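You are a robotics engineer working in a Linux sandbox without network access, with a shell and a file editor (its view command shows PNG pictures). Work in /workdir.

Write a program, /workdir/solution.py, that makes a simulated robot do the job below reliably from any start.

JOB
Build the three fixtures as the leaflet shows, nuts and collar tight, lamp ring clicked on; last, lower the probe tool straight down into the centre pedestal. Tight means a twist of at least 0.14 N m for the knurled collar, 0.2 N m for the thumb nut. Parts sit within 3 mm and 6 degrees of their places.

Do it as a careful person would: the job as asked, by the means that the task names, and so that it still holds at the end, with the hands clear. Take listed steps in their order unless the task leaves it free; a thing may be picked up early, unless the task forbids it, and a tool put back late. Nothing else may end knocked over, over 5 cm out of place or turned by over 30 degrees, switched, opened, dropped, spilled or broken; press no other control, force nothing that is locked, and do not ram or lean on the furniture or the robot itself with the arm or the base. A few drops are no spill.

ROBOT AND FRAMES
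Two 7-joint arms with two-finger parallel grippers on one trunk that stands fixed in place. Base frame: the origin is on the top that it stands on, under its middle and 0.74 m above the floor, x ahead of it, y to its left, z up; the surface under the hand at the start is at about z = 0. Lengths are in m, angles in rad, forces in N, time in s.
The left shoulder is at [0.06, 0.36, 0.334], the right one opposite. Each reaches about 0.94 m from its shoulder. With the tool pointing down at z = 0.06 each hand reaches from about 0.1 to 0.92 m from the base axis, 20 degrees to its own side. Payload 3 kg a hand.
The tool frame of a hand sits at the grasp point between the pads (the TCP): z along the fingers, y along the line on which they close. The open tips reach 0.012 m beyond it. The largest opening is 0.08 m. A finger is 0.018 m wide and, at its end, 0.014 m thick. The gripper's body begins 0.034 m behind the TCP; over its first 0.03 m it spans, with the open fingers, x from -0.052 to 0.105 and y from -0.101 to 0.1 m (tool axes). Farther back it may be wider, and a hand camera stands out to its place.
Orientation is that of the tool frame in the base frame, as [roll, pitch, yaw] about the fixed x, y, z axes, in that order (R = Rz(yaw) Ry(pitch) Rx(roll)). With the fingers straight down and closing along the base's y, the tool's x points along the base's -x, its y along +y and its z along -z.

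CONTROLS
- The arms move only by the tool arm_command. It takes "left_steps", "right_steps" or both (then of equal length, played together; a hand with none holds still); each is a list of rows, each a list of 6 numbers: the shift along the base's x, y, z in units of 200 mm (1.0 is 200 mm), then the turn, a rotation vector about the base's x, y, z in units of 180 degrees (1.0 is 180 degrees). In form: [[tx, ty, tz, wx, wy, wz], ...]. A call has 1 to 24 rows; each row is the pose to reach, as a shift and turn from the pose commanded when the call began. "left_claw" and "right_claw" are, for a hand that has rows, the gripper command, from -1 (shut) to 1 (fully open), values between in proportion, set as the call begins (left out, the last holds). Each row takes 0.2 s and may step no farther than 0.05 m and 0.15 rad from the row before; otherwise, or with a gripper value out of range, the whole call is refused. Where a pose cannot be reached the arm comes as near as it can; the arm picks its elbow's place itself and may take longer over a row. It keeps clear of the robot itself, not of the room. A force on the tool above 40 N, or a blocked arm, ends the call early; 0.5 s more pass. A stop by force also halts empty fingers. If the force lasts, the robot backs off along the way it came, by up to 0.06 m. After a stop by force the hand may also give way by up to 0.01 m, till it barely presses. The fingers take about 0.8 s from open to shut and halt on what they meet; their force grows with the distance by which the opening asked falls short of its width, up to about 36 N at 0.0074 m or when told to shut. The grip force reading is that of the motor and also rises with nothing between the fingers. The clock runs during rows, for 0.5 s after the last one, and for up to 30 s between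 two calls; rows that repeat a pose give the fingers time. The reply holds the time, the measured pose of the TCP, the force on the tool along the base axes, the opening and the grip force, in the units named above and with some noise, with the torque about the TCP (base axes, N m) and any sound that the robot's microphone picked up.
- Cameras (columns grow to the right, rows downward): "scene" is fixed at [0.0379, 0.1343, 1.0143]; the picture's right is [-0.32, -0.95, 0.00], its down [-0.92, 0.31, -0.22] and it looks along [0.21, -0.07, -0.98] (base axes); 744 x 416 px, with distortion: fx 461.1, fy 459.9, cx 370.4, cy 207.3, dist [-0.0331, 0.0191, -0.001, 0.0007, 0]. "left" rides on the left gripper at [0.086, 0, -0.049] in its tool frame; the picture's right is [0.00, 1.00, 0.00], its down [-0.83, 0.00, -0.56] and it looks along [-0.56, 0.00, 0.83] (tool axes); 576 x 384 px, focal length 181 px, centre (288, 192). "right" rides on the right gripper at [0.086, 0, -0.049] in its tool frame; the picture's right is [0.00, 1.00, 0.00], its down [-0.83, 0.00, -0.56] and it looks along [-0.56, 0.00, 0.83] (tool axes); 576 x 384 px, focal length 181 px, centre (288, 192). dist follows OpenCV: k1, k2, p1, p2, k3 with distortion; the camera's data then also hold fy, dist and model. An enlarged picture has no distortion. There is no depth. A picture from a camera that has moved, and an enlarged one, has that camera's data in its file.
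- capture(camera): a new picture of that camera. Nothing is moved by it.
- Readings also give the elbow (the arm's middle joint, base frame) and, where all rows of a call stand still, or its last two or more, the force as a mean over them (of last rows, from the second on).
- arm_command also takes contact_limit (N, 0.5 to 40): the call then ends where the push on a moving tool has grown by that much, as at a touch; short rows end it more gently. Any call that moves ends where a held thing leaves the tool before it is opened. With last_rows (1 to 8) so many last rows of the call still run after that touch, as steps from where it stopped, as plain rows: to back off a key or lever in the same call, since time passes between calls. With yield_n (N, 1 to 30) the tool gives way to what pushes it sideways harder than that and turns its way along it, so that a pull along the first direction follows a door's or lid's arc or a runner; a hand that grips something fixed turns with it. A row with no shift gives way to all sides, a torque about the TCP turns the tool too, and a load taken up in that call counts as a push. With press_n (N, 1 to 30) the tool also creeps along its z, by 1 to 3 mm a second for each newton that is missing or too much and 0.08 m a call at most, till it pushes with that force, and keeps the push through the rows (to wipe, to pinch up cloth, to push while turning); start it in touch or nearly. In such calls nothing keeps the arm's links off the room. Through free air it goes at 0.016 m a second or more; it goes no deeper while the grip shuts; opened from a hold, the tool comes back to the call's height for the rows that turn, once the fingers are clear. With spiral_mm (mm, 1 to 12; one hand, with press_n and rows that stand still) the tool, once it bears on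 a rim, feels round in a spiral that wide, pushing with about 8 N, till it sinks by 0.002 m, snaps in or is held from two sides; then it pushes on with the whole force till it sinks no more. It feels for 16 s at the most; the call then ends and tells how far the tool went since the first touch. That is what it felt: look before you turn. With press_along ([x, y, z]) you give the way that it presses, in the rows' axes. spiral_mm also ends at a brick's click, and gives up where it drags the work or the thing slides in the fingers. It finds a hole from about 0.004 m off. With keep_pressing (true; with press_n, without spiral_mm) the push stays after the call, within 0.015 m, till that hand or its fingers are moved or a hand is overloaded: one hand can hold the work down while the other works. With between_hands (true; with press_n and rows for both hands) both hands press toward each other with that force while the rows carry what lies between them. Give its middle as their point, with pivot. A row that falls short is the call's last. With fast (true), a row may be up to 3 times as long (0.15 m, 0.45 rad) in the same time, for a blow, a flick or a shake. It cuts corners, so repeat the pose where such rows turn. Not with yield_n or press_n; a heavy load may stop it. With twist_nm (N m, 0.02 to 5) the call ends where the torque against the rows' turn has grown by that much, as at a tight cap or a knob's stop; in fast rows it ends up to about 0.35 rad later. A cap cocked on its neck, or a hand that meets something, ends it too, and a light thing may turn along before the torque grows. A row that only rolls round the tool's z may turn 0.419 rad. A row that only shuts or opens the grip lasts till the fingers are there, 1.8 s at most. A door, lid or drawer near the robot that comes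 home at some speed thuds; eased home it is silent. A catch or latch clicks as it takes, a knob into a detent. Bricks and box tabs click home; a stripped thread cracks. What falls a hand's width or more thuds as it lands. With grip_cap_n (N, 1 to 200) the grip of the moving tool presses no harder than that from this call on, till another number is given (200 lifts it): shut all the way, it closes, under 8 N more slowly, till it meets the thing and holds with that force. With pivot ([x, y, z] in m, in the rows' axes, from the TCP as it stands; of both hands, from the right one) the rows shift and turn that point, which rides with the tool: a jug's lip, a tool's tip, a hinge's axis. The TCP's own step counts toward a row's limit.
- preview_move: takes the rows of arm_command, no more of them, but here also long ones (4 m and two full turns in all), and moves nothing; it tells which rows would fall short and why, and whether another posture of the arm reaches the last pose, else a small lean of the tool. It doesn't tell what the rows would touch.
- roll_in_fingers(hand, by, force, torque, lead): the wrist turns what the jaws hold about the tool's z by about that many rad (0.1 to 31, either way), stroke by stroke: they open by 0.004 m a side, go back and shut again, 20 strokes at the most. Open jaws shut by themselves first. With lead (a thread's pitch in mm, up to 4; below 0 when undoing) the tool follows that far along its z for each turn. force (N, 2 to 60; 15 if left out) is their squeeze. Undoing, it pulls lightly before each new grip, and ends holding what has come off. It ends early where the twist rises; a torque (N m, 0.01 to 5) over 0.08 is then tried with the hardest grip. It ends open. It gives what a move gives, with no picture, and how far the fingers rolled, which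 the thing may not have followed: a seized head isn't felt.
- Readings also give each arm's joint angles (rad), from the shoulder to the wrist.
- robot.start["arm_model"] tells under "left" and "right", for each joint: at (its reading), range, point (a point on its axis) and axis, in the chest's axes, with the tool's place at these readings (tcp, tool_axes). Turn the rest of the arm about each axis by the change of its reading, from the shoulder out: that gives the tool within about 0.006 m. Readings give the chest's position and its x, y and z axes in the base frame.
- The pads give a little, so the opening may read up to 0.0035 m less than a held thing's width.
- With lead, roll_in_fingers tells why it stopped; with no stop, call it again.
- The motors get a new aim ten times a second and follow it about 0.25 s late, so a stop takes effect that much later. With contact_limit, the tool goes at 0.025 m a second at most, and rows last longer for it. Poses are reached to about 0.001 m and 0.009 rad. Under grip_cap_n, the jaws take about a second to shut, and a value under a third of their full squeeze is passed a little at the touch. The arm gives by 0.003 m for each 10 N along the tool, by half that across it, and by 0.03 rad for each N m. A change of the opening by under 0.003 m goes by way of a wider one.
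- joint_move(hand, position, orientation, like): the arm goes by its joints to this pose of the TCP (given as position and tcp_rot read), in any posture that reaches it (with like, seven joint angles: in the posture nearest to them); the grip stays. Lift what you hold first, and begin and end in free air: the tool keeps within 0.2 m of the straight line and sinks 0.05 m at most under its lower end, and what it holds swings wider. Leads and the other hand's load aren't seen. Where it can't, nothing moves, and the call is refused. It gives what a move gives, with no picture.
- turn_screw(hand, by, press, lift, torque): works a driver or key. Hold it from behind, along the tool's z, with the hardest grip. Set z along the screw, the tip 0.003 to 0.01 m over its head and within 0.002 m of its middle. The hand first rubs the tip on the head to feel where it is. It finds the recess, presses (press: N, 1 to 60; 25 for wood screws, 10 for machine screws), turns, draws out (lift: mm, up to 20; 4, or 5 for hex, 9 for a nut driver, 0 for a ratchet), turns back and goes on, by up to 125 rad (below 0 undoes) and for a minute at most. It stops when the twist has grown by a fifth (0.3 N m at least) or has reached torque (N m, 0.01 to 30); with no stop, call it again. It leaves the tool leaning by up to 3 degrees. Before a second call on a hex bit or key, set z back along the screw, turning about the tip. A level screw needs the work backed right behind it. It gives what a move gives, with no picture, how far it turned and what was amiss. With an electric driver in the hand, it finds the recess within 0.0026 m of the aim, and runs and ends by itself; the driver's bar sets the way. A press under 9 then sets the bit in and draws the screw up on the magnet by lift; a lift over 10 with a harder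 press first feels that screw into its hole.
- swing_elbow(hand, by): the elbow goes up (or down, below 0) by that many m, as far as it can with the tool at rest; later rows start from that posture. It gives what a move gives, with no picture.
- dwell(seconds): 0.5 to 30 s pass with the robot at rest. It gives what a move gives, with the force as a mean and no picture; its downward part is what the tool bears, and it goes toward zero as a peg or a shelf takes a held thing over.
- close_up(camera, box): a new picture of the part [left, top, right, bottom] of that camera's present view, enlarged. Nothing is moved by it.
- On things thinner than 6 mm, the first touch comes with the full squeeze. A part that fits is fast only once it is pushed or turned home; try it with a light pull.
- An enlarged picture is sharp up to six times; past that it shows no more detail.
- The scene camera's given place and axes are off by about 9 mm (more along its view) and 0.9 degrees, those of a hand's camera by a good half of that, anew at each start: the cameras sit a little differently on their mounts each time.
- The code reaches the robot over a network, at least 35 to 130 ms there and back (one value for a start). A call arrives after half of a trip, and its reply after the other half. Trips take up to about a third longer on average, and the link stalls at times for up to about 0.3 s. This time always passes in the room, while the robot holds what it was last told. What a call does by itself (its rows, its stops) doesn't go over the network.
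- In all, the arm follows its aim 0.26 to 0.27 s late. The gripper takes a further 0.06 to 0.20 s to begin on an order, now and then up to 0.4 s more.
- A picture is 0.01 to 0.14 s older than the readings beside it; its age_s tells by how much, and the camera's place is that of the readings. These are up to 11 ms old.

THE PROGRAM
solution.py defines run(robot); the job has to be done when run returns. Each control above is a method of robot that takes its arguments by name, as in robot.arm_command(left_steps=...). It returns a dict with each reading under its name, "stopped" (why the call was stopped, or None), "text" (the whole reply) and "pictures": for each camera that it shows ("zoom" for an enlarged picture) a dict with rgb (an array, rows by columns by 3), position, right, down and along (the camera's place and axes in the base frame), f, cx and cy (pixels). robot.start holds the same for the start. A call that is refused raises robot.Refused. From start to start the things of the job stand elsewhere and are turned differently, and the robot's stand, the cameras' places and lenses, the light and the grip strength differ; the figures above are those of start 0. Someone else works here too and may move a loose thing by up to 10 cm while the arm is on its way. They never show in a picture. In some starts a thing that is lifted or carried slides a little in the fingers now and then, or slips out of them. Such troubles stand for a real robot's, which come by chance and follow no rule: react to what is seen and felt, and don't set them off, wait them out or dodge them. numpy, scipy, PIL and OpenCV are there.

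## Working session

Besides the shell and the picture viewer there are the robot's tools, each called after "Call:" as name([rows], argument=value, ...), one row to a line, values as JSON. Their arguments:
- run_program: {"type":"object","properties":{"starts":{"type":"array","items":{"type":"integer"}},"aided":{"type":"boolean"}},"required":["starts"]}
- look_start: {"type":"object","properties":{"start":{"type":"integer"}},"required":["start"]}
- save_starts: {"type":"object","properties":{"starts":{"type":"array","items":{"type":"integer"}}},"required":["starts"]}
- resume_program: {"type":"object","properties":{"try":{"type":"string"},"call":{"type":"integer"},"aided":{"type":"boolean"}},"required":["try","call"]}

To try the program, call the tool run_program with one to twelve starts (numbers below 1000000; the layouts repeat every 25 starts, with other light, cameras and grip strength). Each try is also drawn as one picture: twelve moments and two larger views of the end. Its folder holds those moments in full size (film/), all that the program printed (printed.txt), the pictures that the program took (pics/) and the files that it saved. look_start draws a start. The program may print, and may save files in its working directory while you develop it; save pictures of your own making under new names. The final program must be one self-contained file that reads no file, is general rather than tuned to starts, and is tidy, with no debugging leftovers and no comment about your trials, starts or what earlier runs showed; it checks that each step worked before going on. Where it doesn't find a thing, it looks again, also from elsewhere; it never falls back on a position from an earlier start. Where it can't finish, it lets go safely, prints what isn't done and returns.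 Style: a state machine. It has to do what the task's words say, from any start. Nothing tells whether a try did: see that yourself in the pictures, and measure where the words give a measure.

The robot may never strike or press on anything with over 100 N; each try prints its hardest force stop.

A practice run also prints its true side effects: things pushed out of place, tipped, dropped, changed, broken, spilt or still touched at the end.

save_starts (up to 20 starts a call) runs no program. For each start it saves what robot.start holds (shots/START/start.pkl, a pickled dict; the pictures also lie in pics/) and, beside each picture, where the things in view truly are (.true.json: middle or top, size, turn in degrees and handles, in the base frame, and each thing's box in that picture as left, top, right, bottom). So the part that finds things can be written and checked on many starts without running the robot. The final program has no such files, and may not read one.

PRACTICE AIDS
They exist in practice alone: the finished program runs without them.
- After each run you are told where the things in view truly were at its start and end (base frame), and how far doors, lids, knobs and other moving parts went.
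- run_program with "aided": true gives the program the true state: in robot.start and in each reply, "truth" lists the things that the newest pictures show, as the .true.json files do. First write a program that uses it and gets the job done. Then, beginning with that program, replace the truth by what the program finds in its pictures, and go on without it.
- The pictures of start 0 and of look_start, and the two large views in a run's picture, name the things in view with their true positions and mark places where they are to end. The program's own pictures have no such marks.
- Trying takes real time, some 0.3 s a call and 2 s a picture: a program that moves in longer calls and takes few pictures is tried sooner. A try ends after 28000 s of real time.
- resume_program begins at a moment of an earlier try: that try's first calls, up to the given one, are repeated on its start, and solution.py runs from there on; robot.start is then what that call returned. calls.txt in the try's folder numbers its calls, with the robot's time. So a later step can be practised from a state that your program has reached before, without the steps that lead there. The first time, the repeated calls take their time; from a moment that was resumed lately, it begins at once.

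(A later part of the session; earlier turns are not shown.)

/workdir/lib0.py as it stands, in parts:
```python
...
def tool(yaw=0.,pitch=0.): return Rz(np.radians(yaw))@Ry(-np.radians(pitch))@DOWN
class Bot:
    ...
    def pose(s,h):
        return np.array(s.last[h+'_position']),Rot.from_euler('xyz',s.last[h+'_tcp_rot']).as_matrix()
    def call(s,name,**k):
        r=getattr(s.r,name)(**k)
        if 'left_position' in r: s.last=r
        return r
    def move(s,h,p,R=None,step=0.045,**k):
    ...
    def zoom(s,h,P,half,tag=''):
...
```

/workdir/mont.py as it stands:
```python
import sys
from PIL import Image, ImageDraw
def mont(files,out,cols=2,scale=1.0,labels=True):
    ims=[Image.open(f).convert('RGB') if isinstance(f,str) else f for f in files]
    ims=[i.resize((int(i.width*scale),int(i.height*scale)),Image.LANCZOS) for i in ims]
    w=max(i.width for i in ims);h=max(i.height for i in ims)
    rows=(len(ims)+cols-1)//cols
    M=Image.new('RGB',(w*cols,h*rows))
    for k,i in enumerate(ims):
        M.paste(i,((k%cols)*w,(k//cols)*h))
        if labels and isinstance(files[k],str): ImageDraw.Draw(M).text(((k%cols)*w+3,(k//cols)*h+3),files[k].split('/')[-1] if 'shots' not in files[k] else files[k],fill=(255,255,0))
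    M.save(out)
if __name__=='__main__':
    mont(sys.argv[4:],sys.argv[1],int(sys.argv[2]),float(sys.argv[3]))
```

View /workdir/v/a.png

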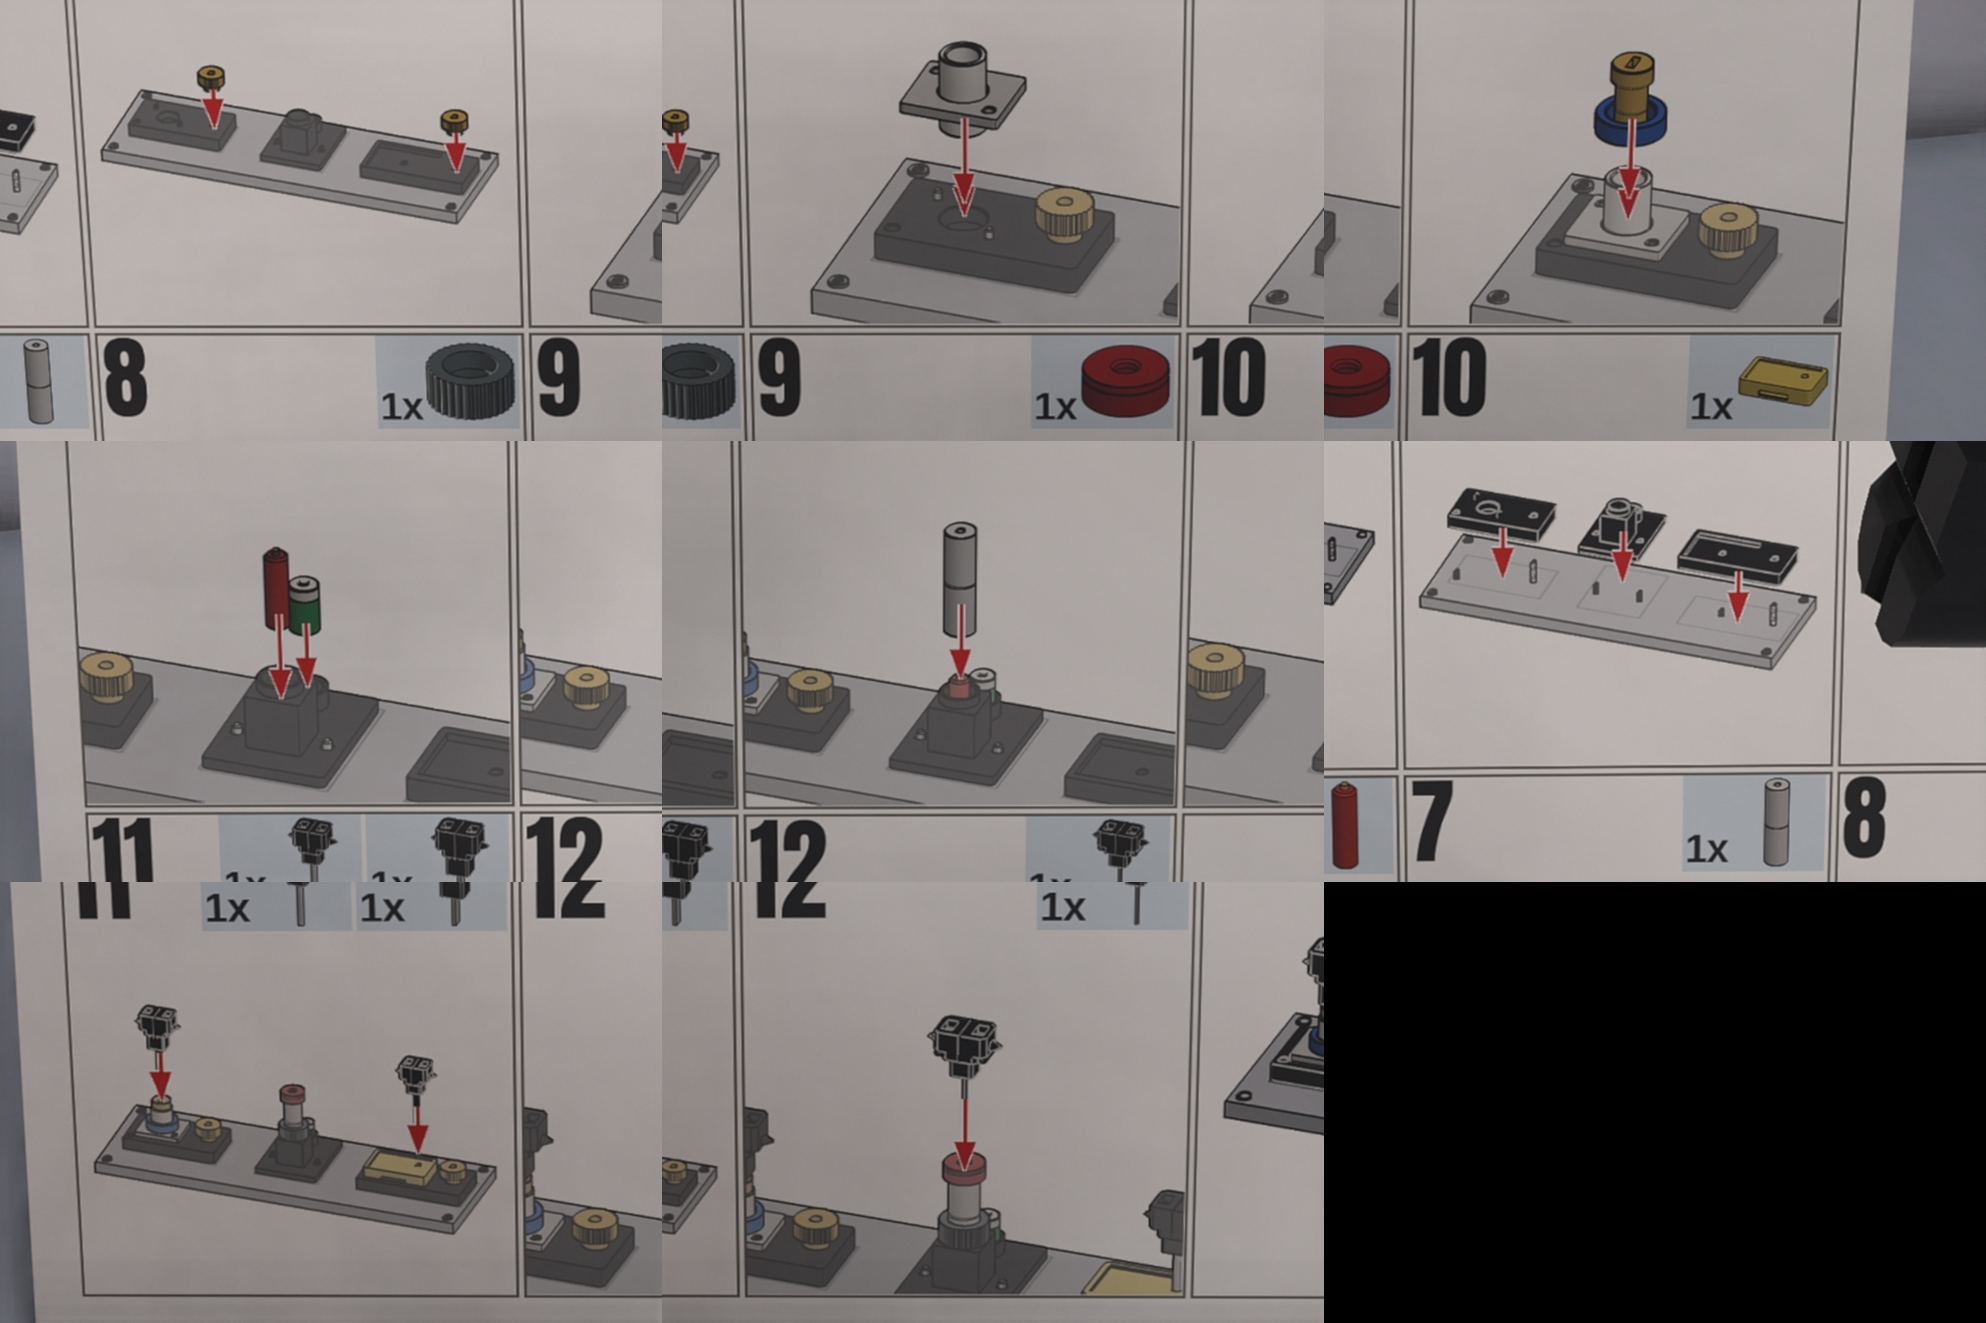

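View /workdir/v/b.png

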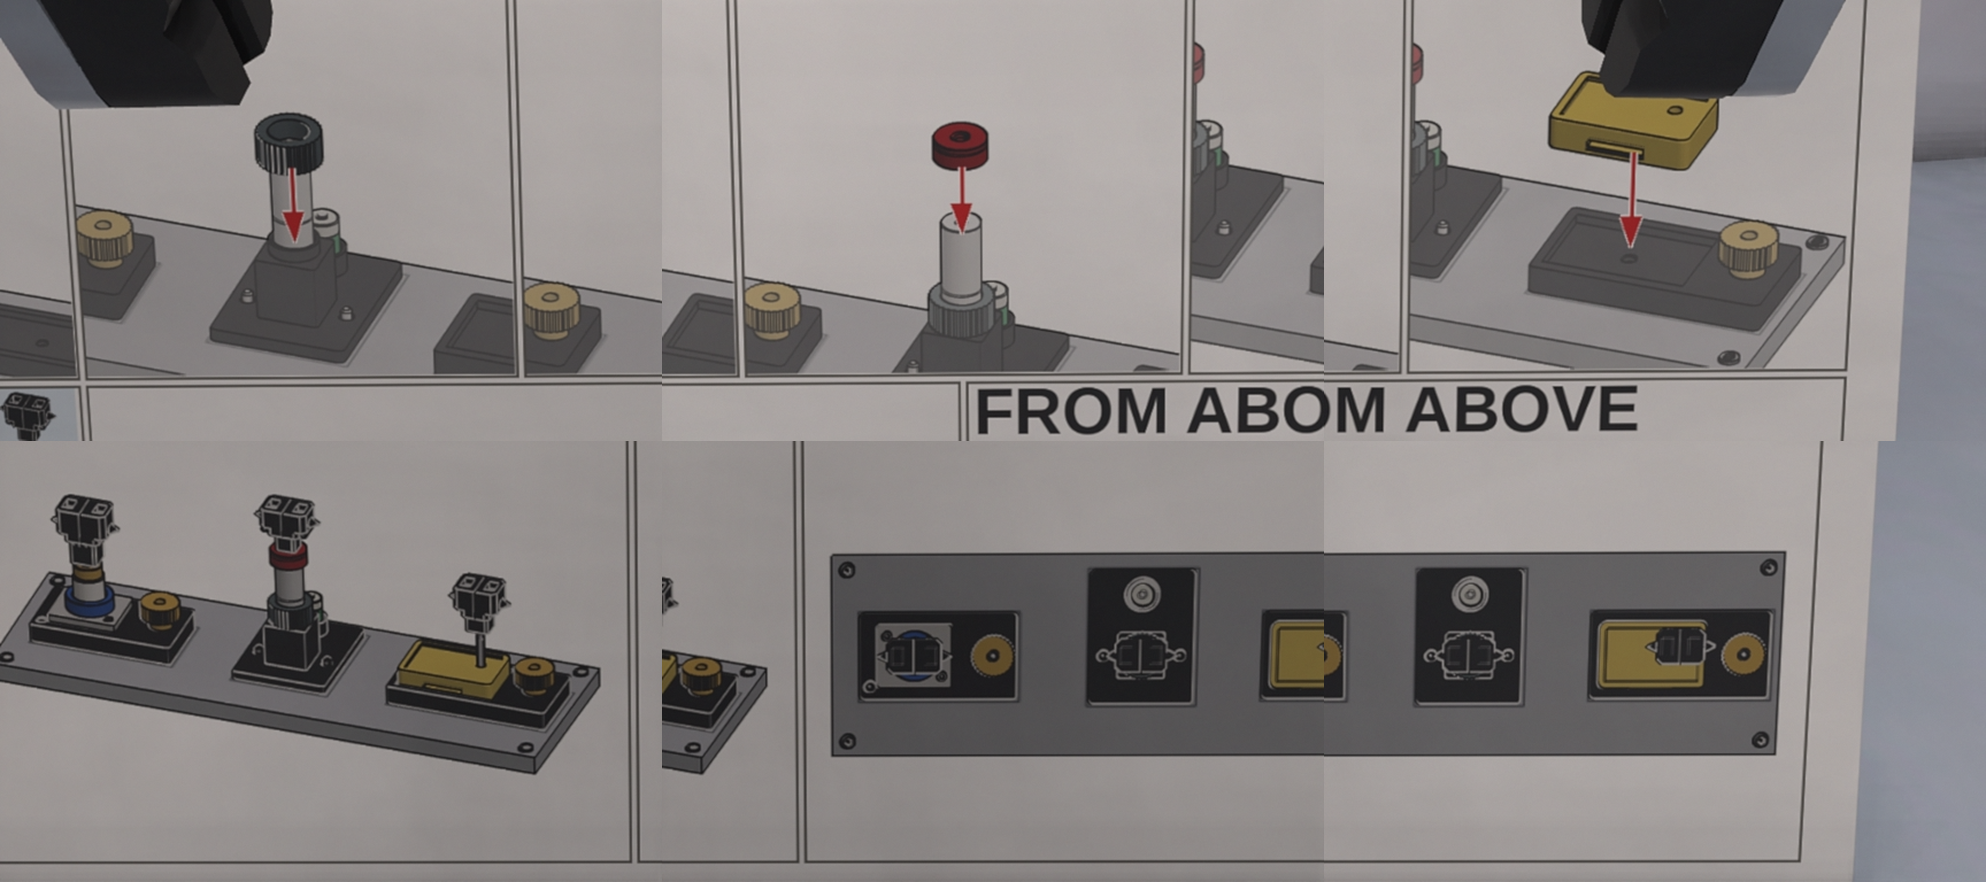

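```bash
cd /workdir; cat > body.py <<'EOF'
def run(robot):
    b=Bot(robot)
    def still(): b.call('dwell',seconds=0.5)
    def full(h,tag):
        r=b.call('capture',camera=h); p,R=b.pose(h); b.shots.append(dict(tag=tag,hand=h,p=p,R=R,pic=r['pictures'][h]))
    b.move('right',[0.6835,-0.0407,0.36]); b.move('right',[0.35,-0.35,0.30])
    b.move('left',[0.35,0.3,0.25])
    L={'rbase':(0.23,0.202,0.009,0.05),'splate':(0.339,0.216,0.014,0.035),'cbar':(0.405,0.288,0.022,0.03),'blue':(0.186,0.322,0.005,0.02),'core':(0.405,0.246,0.02,0.03),'cell':(0.383,0.415,0.013,0.02),'spring':(0.405,0.204,0.024,0.03),'pbar':(0.405,0.162,0.035,0.04),'collar':(0.312,0.304,0.007,0.02),'lamp':(0.323,0.413,0.005,0.02),'nutL':(0.491,0.369,0.009,0.02)}
    Rr={'key':(0.405,-0.325,0.056,0.04),'probe':(0.405,-0.269,0.047,0.04),'stylus':(0.405,-0.381,0.047,0.04),'ped':(0.22,-0.321,0.02,0.05),'nest':(0.134,-0.187,0.006,0.06),'house':(0.326,-0.348,0.007,0.04),'nutR':(0.502,-0.333,0.009,0.02)}
    for h,D in (('left',L),('right',Rr)):
        for n,(x,y,z,s) in D.items():
            tall=x>0.4 and z>0.015
            zt=0.11 if (tall or n in('splate','house','collar','nutR')) else 0.08
            b.move(h,[x+0.078,y,zt+(0.02 if h=='right' else 0)] if n not in('pbar','spring','core') else [x,y+0.078,zt],tool(0,0) if n not in('pbar','spring','core') else tool(90,0)); still(); b.zoom(h,[x,y,z],s,n+'_top')
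            if n in ('cbar','core','spring','pbar','key','probe','stylus'):
                b.move(h,[x-0.05,y,0.13],tool(0,0)); b.move(h,[x-0.05,y,0.11 if h=='left' else 0.09],tool(0,0)); still(); b.zoom(h,[x,y,z],s,n+'_side')
            else:
                b.move(h,[x-0.02,y,zt-0.01],tool(0,0)); still(); b.zoom(h,[x,y,z],s,n+'_side')
            p,_=b.pose(h); b.move(h,[p[0],p[1],0.13])
        sg=1 if h=='left' else -1
        for (x,y,z,yaw,pit) in [(0.40,0.05*sg,0.12,0,0),(0.33,0.0,0.2,0,0),(0.33,0.05*sg,0.14,-80*sg,0),(0.30,0.15*sg,0.14,-60*sg,0),(0.33,0.05*sg,0.14,60*sg,0),(0.26,0.0,0.14,0,15)]:
            b.move(h,[x,y,z],tool(yaw,pit)); still(); full(h,'plate')
            for yy in (0.07,-0.06,-0.19): b.zoom(h,[0.33,yy,0.01],0.07,'platez')
        b.move(h,[0.35,0.35*sg,0.25],tool(0,0))
    for c in (1,0,-0.5,-1):
        b.call('arm_command',left_steps=[[0]*6]*4,left_claw=c)
        r=b.call('close_up',camera='left',box=[150,200,426,384] if c>0.5 else [208,230,368,337]); p,R=b.pose('left'); b.shots.append(dict(tag='fing',hand='left',p=p,R=R,pic=r['pictures']['zoom'],open=b.last['left_opening']))
    b.call('arm_command',left_steps=[[0]*6]*4,left_claw=0.2)
    b.move('left',[0.33,0.09,0.2],tool(0,0))
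    for yaw,pos in ((90,[0.33,-0.13,0.25]),(50,[0.20,-0.11,0.25])):
        b.move('right',pos,tool(yaw,45)); still(); b.zoom('right',[0.33,0.09,0.21],0.04,'fing2')
    pickle.dump(b.shots,open('shots.pkl','wb'))
EOF
cat lib0.py body.py > solution.py
```

```text
(no output)
```

Call:
run_program(starts=[0], aided=true)

```text
start 0: the program ran to its end; ended at 204 s after 226 calls; force stops 0; side effects: none; picture: runs/005_start0/film.png
truly, at the start (base frame, m): rotary base middle [0.23, 0.202, 0.009], turned -80.0 degrees; steel plate middle [0.339, 0.216, 0.014], turned -91.0 degrees; chrome barrel middle [0.405, 0.288, 0.022], turned -90.0 degrees; blue ring middle [0.186, 0.322, 0.005], turned -59.0 degrees; brass core middle [0.405, 0.246, 0.02], turned -90.0 degrees; trial key tool middle [0.405, -0.325, 0.056], turned -90.0 degrees; pedestal block middle [0.22, -0.321, 0.02], turned -108.0 degrees; green cell middle [0.383, 0.415, 0.013], turned -109.0 degrees; spring contact middle [0.405, 0.204, 0.024], turned -90.0 degrees; pedestal barrel middle [0.405, 0.162, 0.035], turned -90.0 degrees; trial probe tool middle [0.405, -0.269, 0.047], turned -90.0 degrees; nest base middle [0.134, -0.187, 0.006], turned -132.0 degrees; reader housing middle [0.326, -0.348, 0.007], turned -85.0 degrees; trial stylus tool middle [0.405, -0.381, 0.047], turned -90.0 degrees; knurled collar middle [0.312, 0.304, 0.007], turned -84.0 degrees; lamp ring middle [0.323, 0.413, 0.005], turned -75.0 degrees
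truly, at the end (base frame, m): rotary base middle [0.23, 0.202, 0.009], turned -80.0 degrees; steel plate middle [0.339, 0.216, 0.014], turned -91.0 degrees; chrome barrel middle [0.405, 0.288, 0.022], turned -90.0 degrees; blue ring middle [0.186, 0.322, 0.005], turned -59.0 degrees; brass core middle [0.405, 0.246, 0.02], turned -90.0 degrees; trial key tool middle [0.405, -0.325, 0.056], turned -90.0 degrees; pedestal block middle [0.22, -0.321, 0.02], turned -108.0 degrees; green cell middle [0.383, 0.415, 0.013], turned -109.0 degrees; spring contact middle [0.405, 0.204, 0.024], turned -90.0 degrees; pedestal barrel middle [0.405, 0.162, 0.035], turned -90.0 degrees; trial probe tool middle [0.405, -0.269, 0.047], turned -90.0 degrees; nest base middle [0.134, -0.187, 0.006], turned -132.0 degrees; reader housing middle [0.326, -0.348, 0.007], turned -85.0 degrees; trial stylus tool middle [0.405, -0.381, 0.047], turned -90.0 degrees; knurled collar middle [0.312, 0.304, 0.007], turned -84.0 degrees; lamp ring middle [0.323, 0.413, 0.005], turned -75.0 degrees
```

```bash
cd /workdir; d=$(ls -d runs/* | tail -1); ls $d; python3 - <<EOF
import glob,pickle
from mont import mont
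from PIL import Image
S=pickle.load(open('$d/shots.pkl','rb'))
I=[Image.fromarray(s['pic']['rgb']).rotate(180) for s in S]
print([s['tag'] for s in S])
mont(I[:12],'v/a.png',4,0.85); mont(I[12:22],'v/b.png',4,0.85)
mont([i for i,s in zip(I,S) if s['hand']=='right' and '_' in s['tag']],'v/c.png',4,0.85)
mont([i for i,s in zip(I,S) if 'fing' in s['tag']],'v/d.png',3,1)
EOF
```

```text
calls.txt
film
film.png
pics
printed.txt
shots.pkl
solution.py
['rbase_top', 'rbase_side', 'splate_top', 'splate_side', 'cbar_top', 'cbar_side', 'blue_top', 'blue_side', 'core_top', 'core_side', 'cell_top', 'cell_side', 'spring_top', 'spring_side', 'pbar_top', 'pbar_side', 'collar_top', 'collar_side', 'lamp_top', 'lamp_side', 'nutL_top', 'nutL_side', 'plate', 'platez', 'platez', 'platez', 'plate', 'platez', 'platez', 'platez', 'plate', 'platez', 'platez', 'platez', 'plate', 'platez', 'platez', 'platez', 'plate', 'platez', 'platez', 'platez', 'plate', 'platez', 'platez', 'platez', 'key_top', 'key_side', 'probe_top', 'probe_side', 'stylus_top', 'stylus_side', 'ped_top', 'ped_side', 'nest_top', 'nest_side', 'house_top', 'house_side', 'nutR_top', 'nutR_side', 'plate', 'platez', 'platez', 'platez', 'plate', 'platez', 'platez', 'platez', 'plate', 'platez', 'platez', 'platez', 'plate', 'platez', 'platez', 'platez', 'plate', 'platez', 'platez', 'platez', 'plate', 'platez', 'platez', 'platez', 'fing', 'fing', 'fing', 'fing', 'fing2', 'fing2']
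```

View /workdir/v/a.png

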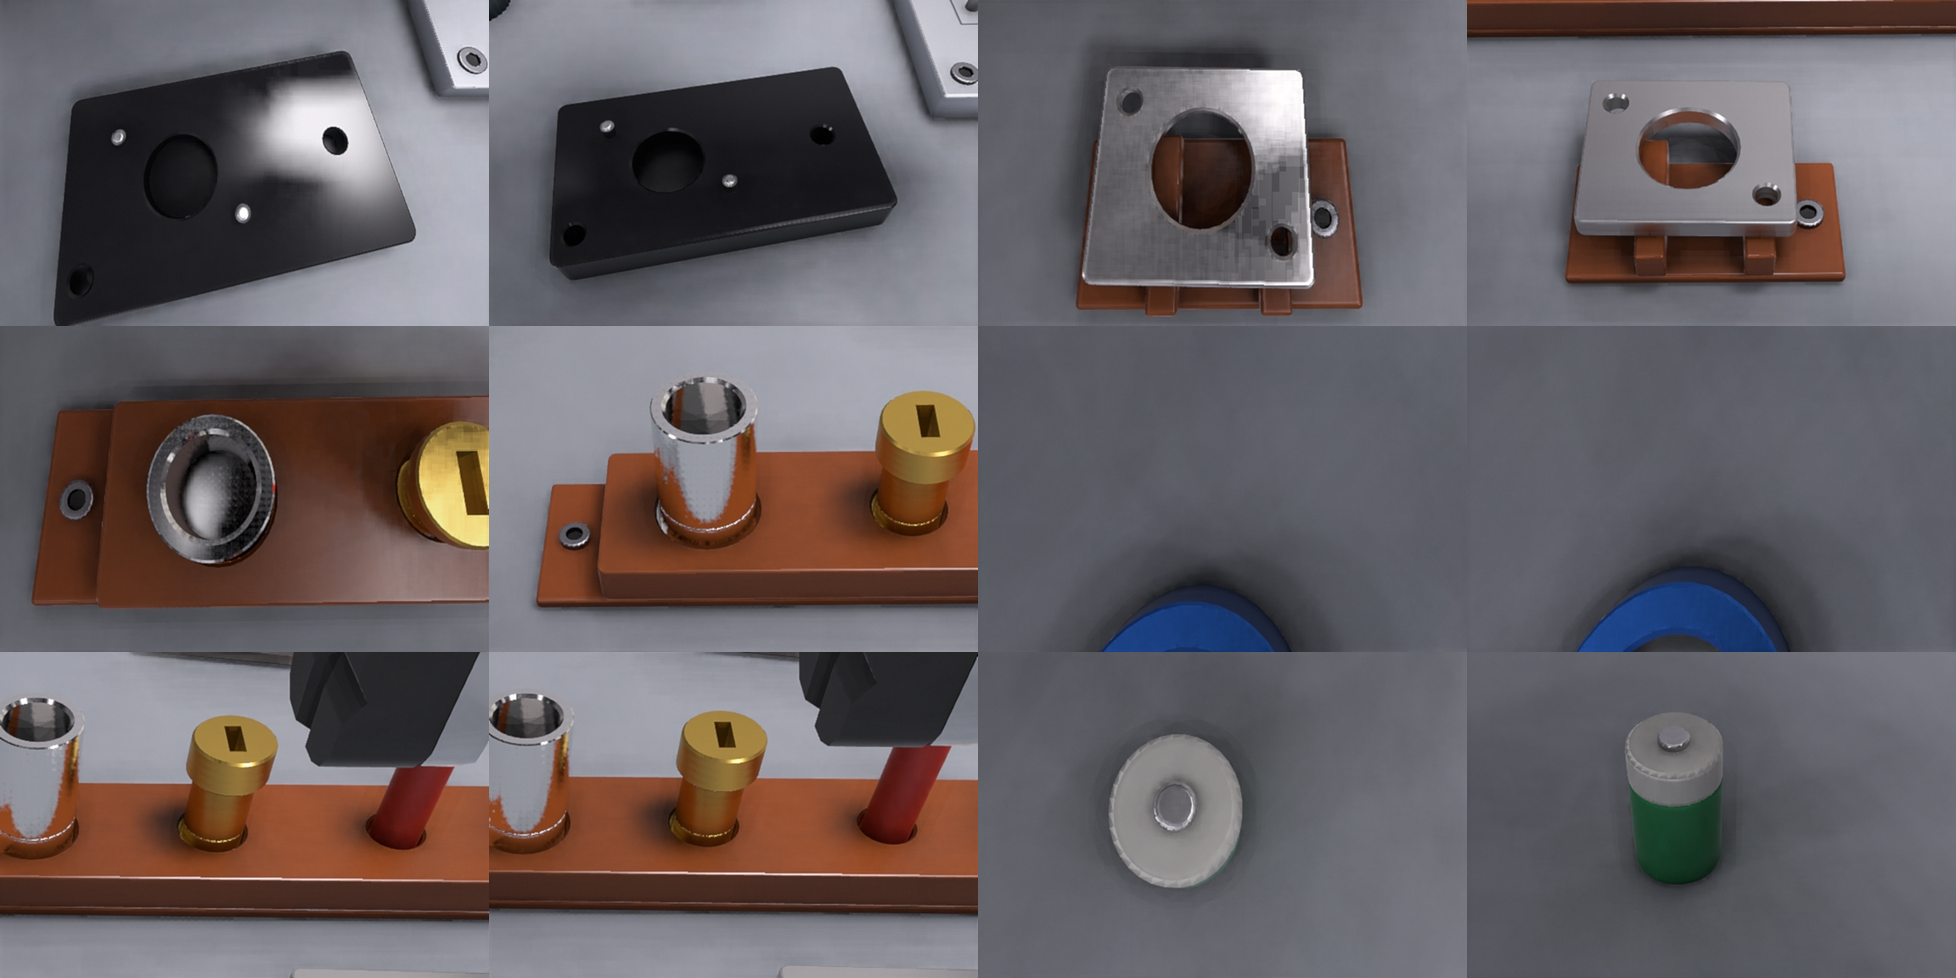

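View /workdir/v/b.png

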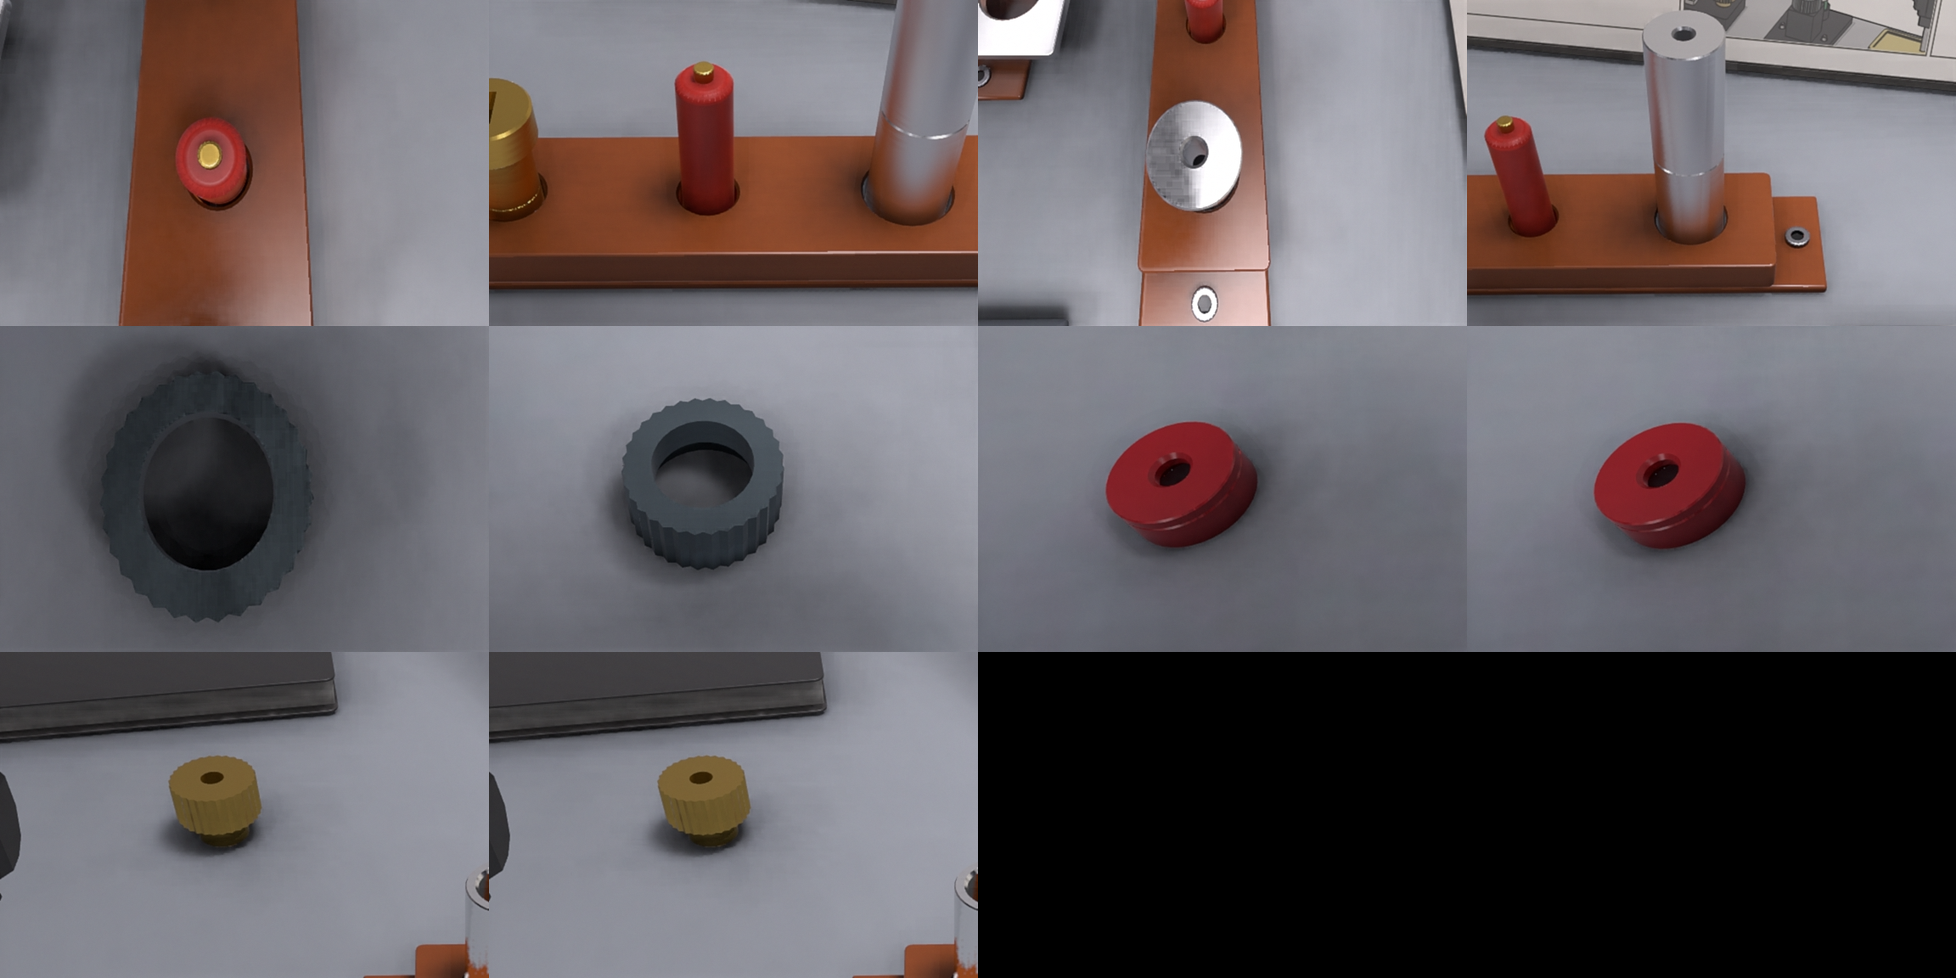

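View /workdir/v/c.png

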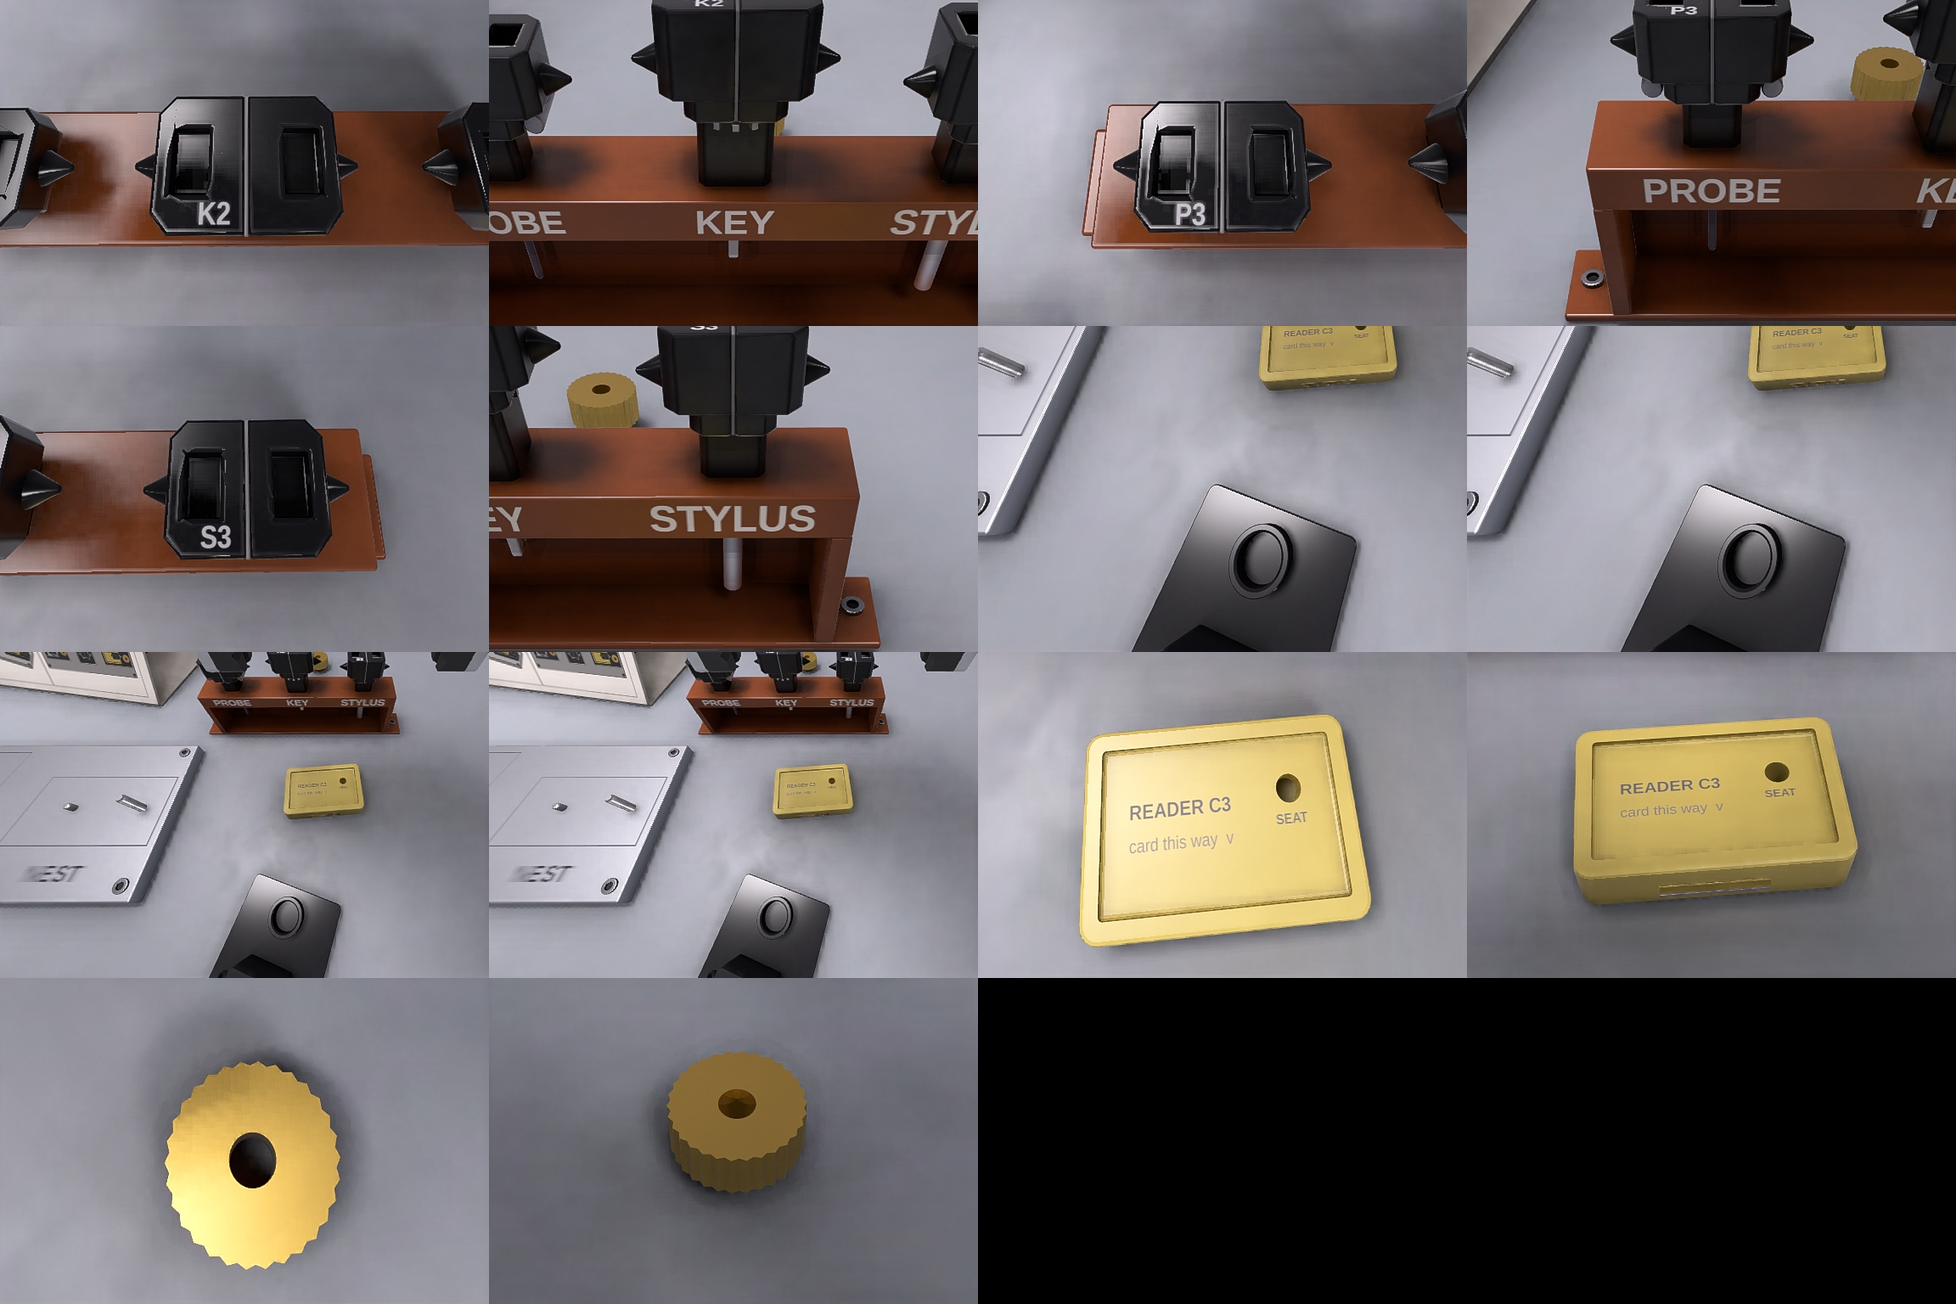

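View /workdir/v/d.png

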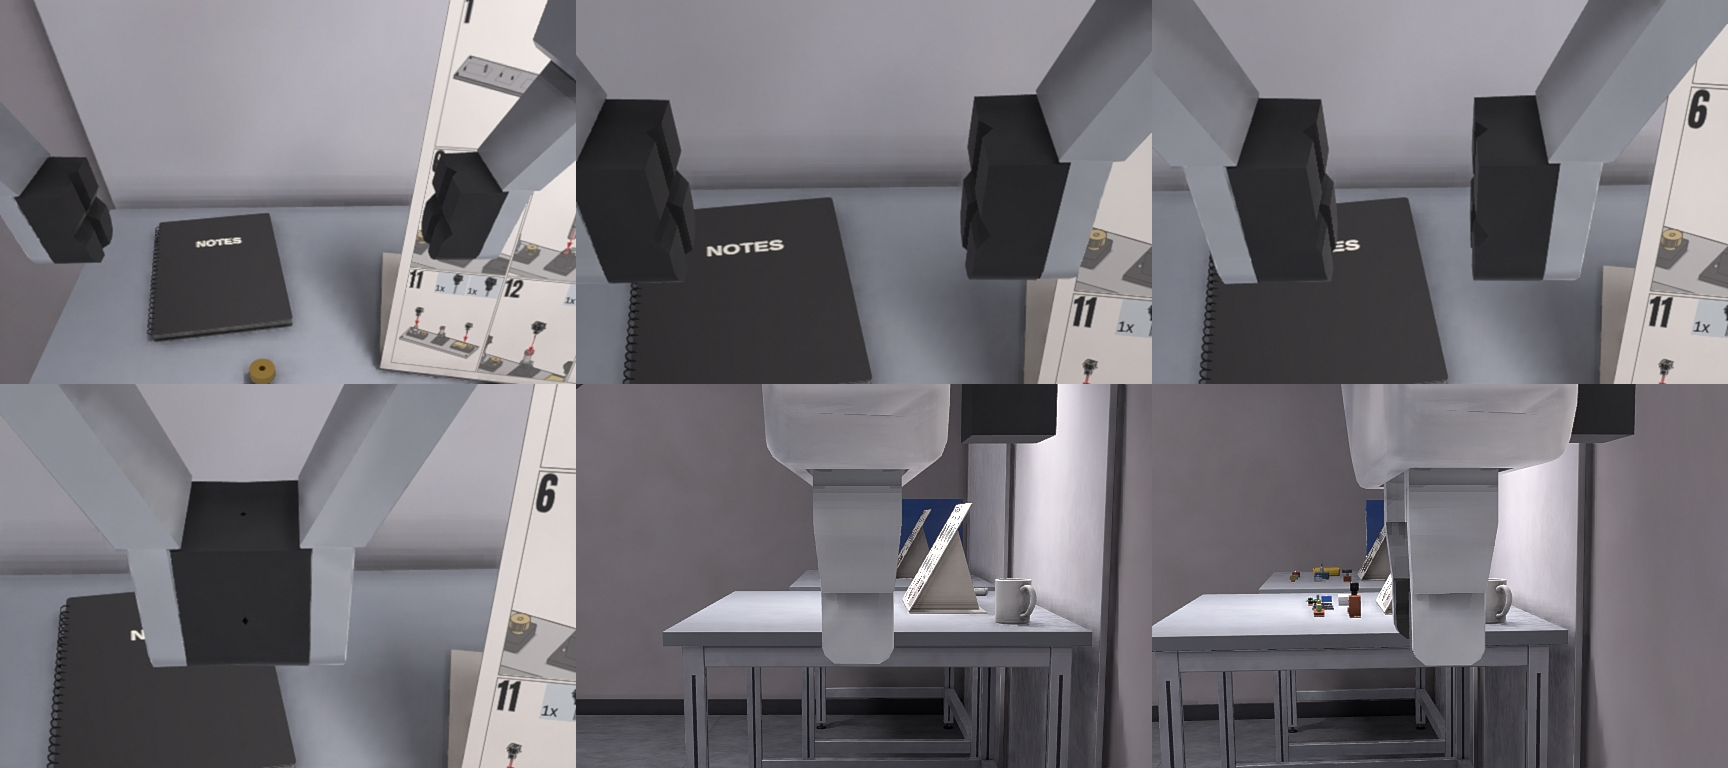

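```bash
cd /workdir; head -c 1500 runs/005_start0/printed.txt; python3 - <<'EOF'
import pickle,numpy as np
from scipy.spatial.transform import Rotation as Rot
np.set_printoptions(precision=4,suppress=True,linewidth=200)
S=pickle.load(open('runs/005_start0/shots.pkl','rb'))
for s in S:
    if s['tag'] in('platez','fing'): continue
    c=s['pic']; C=np.array([c['right'],c['down'],c['along']]).T
    print(s['hand'][0],s['tag'],s['p'],np.degrees(Rot.from_matrix(s['R']).as_euler('xyz')).round(0),s['R'].T@(c['position']-s['p']),(s['R'].T@C)[:,2])
EOF
```

```text
l rbase_top [0.3077 0.2026 0.0804] [180.  -0. 180.] [ 0.0855  0.0002 -0.049 ] [-0.5625 -0.0008  0.8268]
l rbase_side [0.2489 0.2018 0.0733] [-180.   -0.  180.] [ 0.0851  0.0002 -0.0491] [-0.5625 -0.0001  0.8269]
l splate_top [0.4173 0.2157 0.1099] [-180.    0. -180.] [ 0.0853 -0.0001 -0.0491] [-0.562  -0.0006  0.8271]
l splate_side [0.3191 0.216  0.1007] [-180.    0. -180.] [ 0.0854  0.0003 -0.0488] [-0.5618 -0.0005  0.8272]
l cbar_top [0.4827 0.2864 0.1105] [180.  -0. 180.] [ 0.0855  0.0001 -0.0493] [-0.5623 -0.0004  0.827 ]
l cbar_side [0.3562 0.2888 0.1095] [-180.   -0. -180.] [ 0.085  -0.0001 -0.0491] [-0.5609  0.001   0.8278]
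l blue_top [0.3129 0.305  0.1056] [180.   0. 180.] [ 0.0854  0.0002 -0.0494] [-0.5613  0.0001  0.8276]
l blue_side [0.3108 0.3051 0.1052] [180.   0. 180.] [ 0.0851  0.0002 -0.0492] [-0.5611  0.0001  0.8277]
l core_top [0.3143 0.3052 0.1079] [ 180.    0. -178.] [ 0.0855  0.0002 -0.0491] [-0.5614 -0.0007  0.8275]
l core_side [0.3173 0.3008 0.11  ] [ 180.    0. -178.] [ 0.0855  0.0005 -0.0492] [-0.5614 -0.0005  0.8275]
l cell_top [0.4607 0.4137 0.0789] [-180.   -1.  180.] [ 0.0854 -0.0001 -0.0489] [-0.5621  0.0008  0.827 ]
l cell_side [0.3629 0.4162 0.0703] [180.   0. 180.] [ 0.0852 -0.0002 -0.0495] [-0.5608 -0.0004  0.8279]
l spring_top [0.4049 0.2815 0.1092] [180.   0. -90.] [ 0.086  -0.0013 -0.0493] [-0.5627  0.0008  0.8267]
l spring_side [0.3544 0.2047 0.1101] [ 180.    0. -180.] [ 0.0853  0.0001 -0.0492] [-0.5616 -0.0008  0.8275]
l pbar_top [0.4053 0.24   0.1097] [-180.   -0.  -90.] [ 0.086  -0.0006 -0.0494] [-0.5634  0.0003  0.8262]
l pbar_side [0.3546 0.1622 0.1101] [-180.   -0. -180.] [ 0.0848  0.0001 -0.049 ] [-0.5616 -0.0004  0.8274]
l collar_top [0.3912 0.3046 0.1107] [ 180.    0. -180.] [ 0.0853  0.0001 -0.0491] [-0.5626 -0.0004  0.8267]
l collar_side [0.3115 0.3044 0.1017] [ 180.    0. -180.] [ 0.0853 -0.0001 -0.0492] [-0.5617  0.0002  0.8273]
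l lamp_top [0.3122 0.3053 0.1072] [ 180.    0. -180.] [ 0.0852  0.0002 -0.0492] [-0.5616  0.0003  0.8274]
l lamp_side [0.3126 0.3061 0.1073] [ 180.    0. -180.] [ 0.0853  0.0001 -0.0492] [-0.5616 -0.      0.8274]
l nutL_top [0.3141 0.3068 0.1139] [ 180.    0. -180.] [ 0.0855  0.0003 -0.0491] [-0.5616  0.0001  0.8274]
l nutL_side [0.3141 0.3068 0.1139] [ 180.    0. -180.] [ 0.0855  0.0003 -0.0491] [-0.5616  0.0001  0.8274]
l plate [0.3999 0.0512 0.1201] [-180.    0.  180.] [ 0.0855 -0.0001 -0.0493] [-0.5618  0.0002  0.8273]
l plate [0.33   0.0004 0.2002] [-180.    0. -180.] [ 0.0853  0.0004 -0.0489] [-0.5621 -0.0001  0.8271]
l plate [0.3291 0.0501 0.14  ] [-180.    0.  100.] [ 0.0857  0.0004 -0.0493] [-0.5614 -0.0004  0.8276]
l plate [0.3006 0.149  0.1396] [180.   0. 120.] [ 0.0856  0.0008 -0.0494] [-0.5614 -0.0019  0.8275]
l plate [0.3301 0.0501 0.1402] [-180.   -0. -120.] [ 0.0857 -0.0005 -0.049 ] [-0.5625  0.0011  0.8268]
l plate [0.2597 0.0007 0.14  ] [180.  15. 180.] [ 0.0853 -0.0003 -0.049 ] [-0.5614  0.0006  0.8275]
r key_top [ 0.4819 -0.3259  0.1316] [-180.    0. -180.] [ 0.0844 -0.0003 -0.0486] [-0.5619  0.0007  0.8272]
r key_side [ 0.3551 -0.3232  0.0909] [-180.    0. -180.] [ 0.0843  0.0001 -0.0485] [-0.5619 -0.0002  0.8272]
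r probe_top [ 0.4827 -0.2704  0.1314] [-180.    0. -180.] [ 0.0844 -0.0002 -0.0488] [-0.5616  0.0007  0.8274]
r probe_side [ 0.3551 -0.2696  0.0898] [-180.    0. -180.] [ 0.0847 -0.0001 -0.0488] [-0.562   0.0008  0.8271]
r stylus_top [ 0.4817 -0.3808  0.1312] [180.   0. 180.] [ 0.0845 -0.0002 -0.0486] [-0.5612  0.0009  0.8277]
r stylus_side [ 0.3556 -0.3812  0.0894] [180.  -0. 180.] [ 0.0843 -0.0003 -0.049 ] [-0.5612  0.0008  0.8276]
r ped_top [ 0.3389 -0.3633  0.1209] [180.  -0. 180.] [ 0.0844 -0.0003 -0.0488] [-0.5614  0.001   0.8276]
r ped_side [ 0.3389 -0.3633  0.1209] [180.  -0. 180.] [ 0.0844 -0.0003 -0.0488] [-0.5614  0.001   0.8276]
r nest_top [ 0.3376 -0.3619  0.13  ] [180.  -0. 180.] [ 0.0843 -0.0002 -0.0491] [-0.5609  0.001   0.8279]
r nest_side [ 0.3376 -0.3619  0.13  ] [180.  -0. 180.] [ 0.0843 -0.0002 -0.0491] [-0.5609  0.001   0.8279]
r house_top [ 0.4049 -0.3489  0.1299] [-180.    0. -180.] [ 0.0847 -0.0003 -0.0489] [-0.5611  0.0002  0.8277]
r house_side [ 0.3202 -0.3465  0.1048] [-180.    0. -180.] [ 0.0845  0.     -0.0491] [-0.5605  0.0003  0.8281]
r nutR_top [ 0.5805 -0.3325  0.1294] [-180.    0. -180.] [ 0.0843 -0.0001 -0.0491] [-0.561   0.0005  0.8278]
r nutR_side [ 0.4819 -0.3338  0.1017] [ 180.   -0. -180.] [ 0.0842  0.     -0.0488] [-0.5607 -0.0014  0.828 ]
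r plate [ 0.3998 -0.0497  0.1206] [-180.   -0. -180.] [ 0.0844 -0.0002 -0.0486] [-0.5616  0.0005  0.8274]
r plate [ 0.3311 -0.0002  0.1982] [ 180.    0. -180.] [ 0.0847 -0.0001 -0.0485] [-0.5622 -0.0004  0.8271]
r plate [ 0.3294 -0.049   0.1412] [ 180.   -0. -100.] [ 0.0858 -0.0014 -0.0485] [-0.563   0.0001  0.8265]
r plate [ 0.3006 -0.1506  0.1395] [-180.    0. -120.] [ 0.0854 -0.0014 -0.0488] [-0.5617  0.0018  0.8273]
r plate [ 0.3292 -0.0505  0.1398] [180.  -0. 120.] [ 0.0854  0.0014 -0.0488] [-0.5627 -0.001   0.8266]
r plate [0.2604 0.     0.1407] [-180.   15. -180.] [ 0.0847  0.0002 -0.0485] [-0.5611  0.0004  0.8278]
r fing2 [ 0.3312 -0.13    0.2504] [-180.   45.  -90.] [ 0.0859 -0.0014 -0.0488] [-0.563   0.0006  0.8265]
r fing2 [ 0.3099 -0.1255  0.2502] [180.  45. -97.] [ 0.0858 -0.0014 -0.0487] [-0.5618 -0.0019  0.8272]
```

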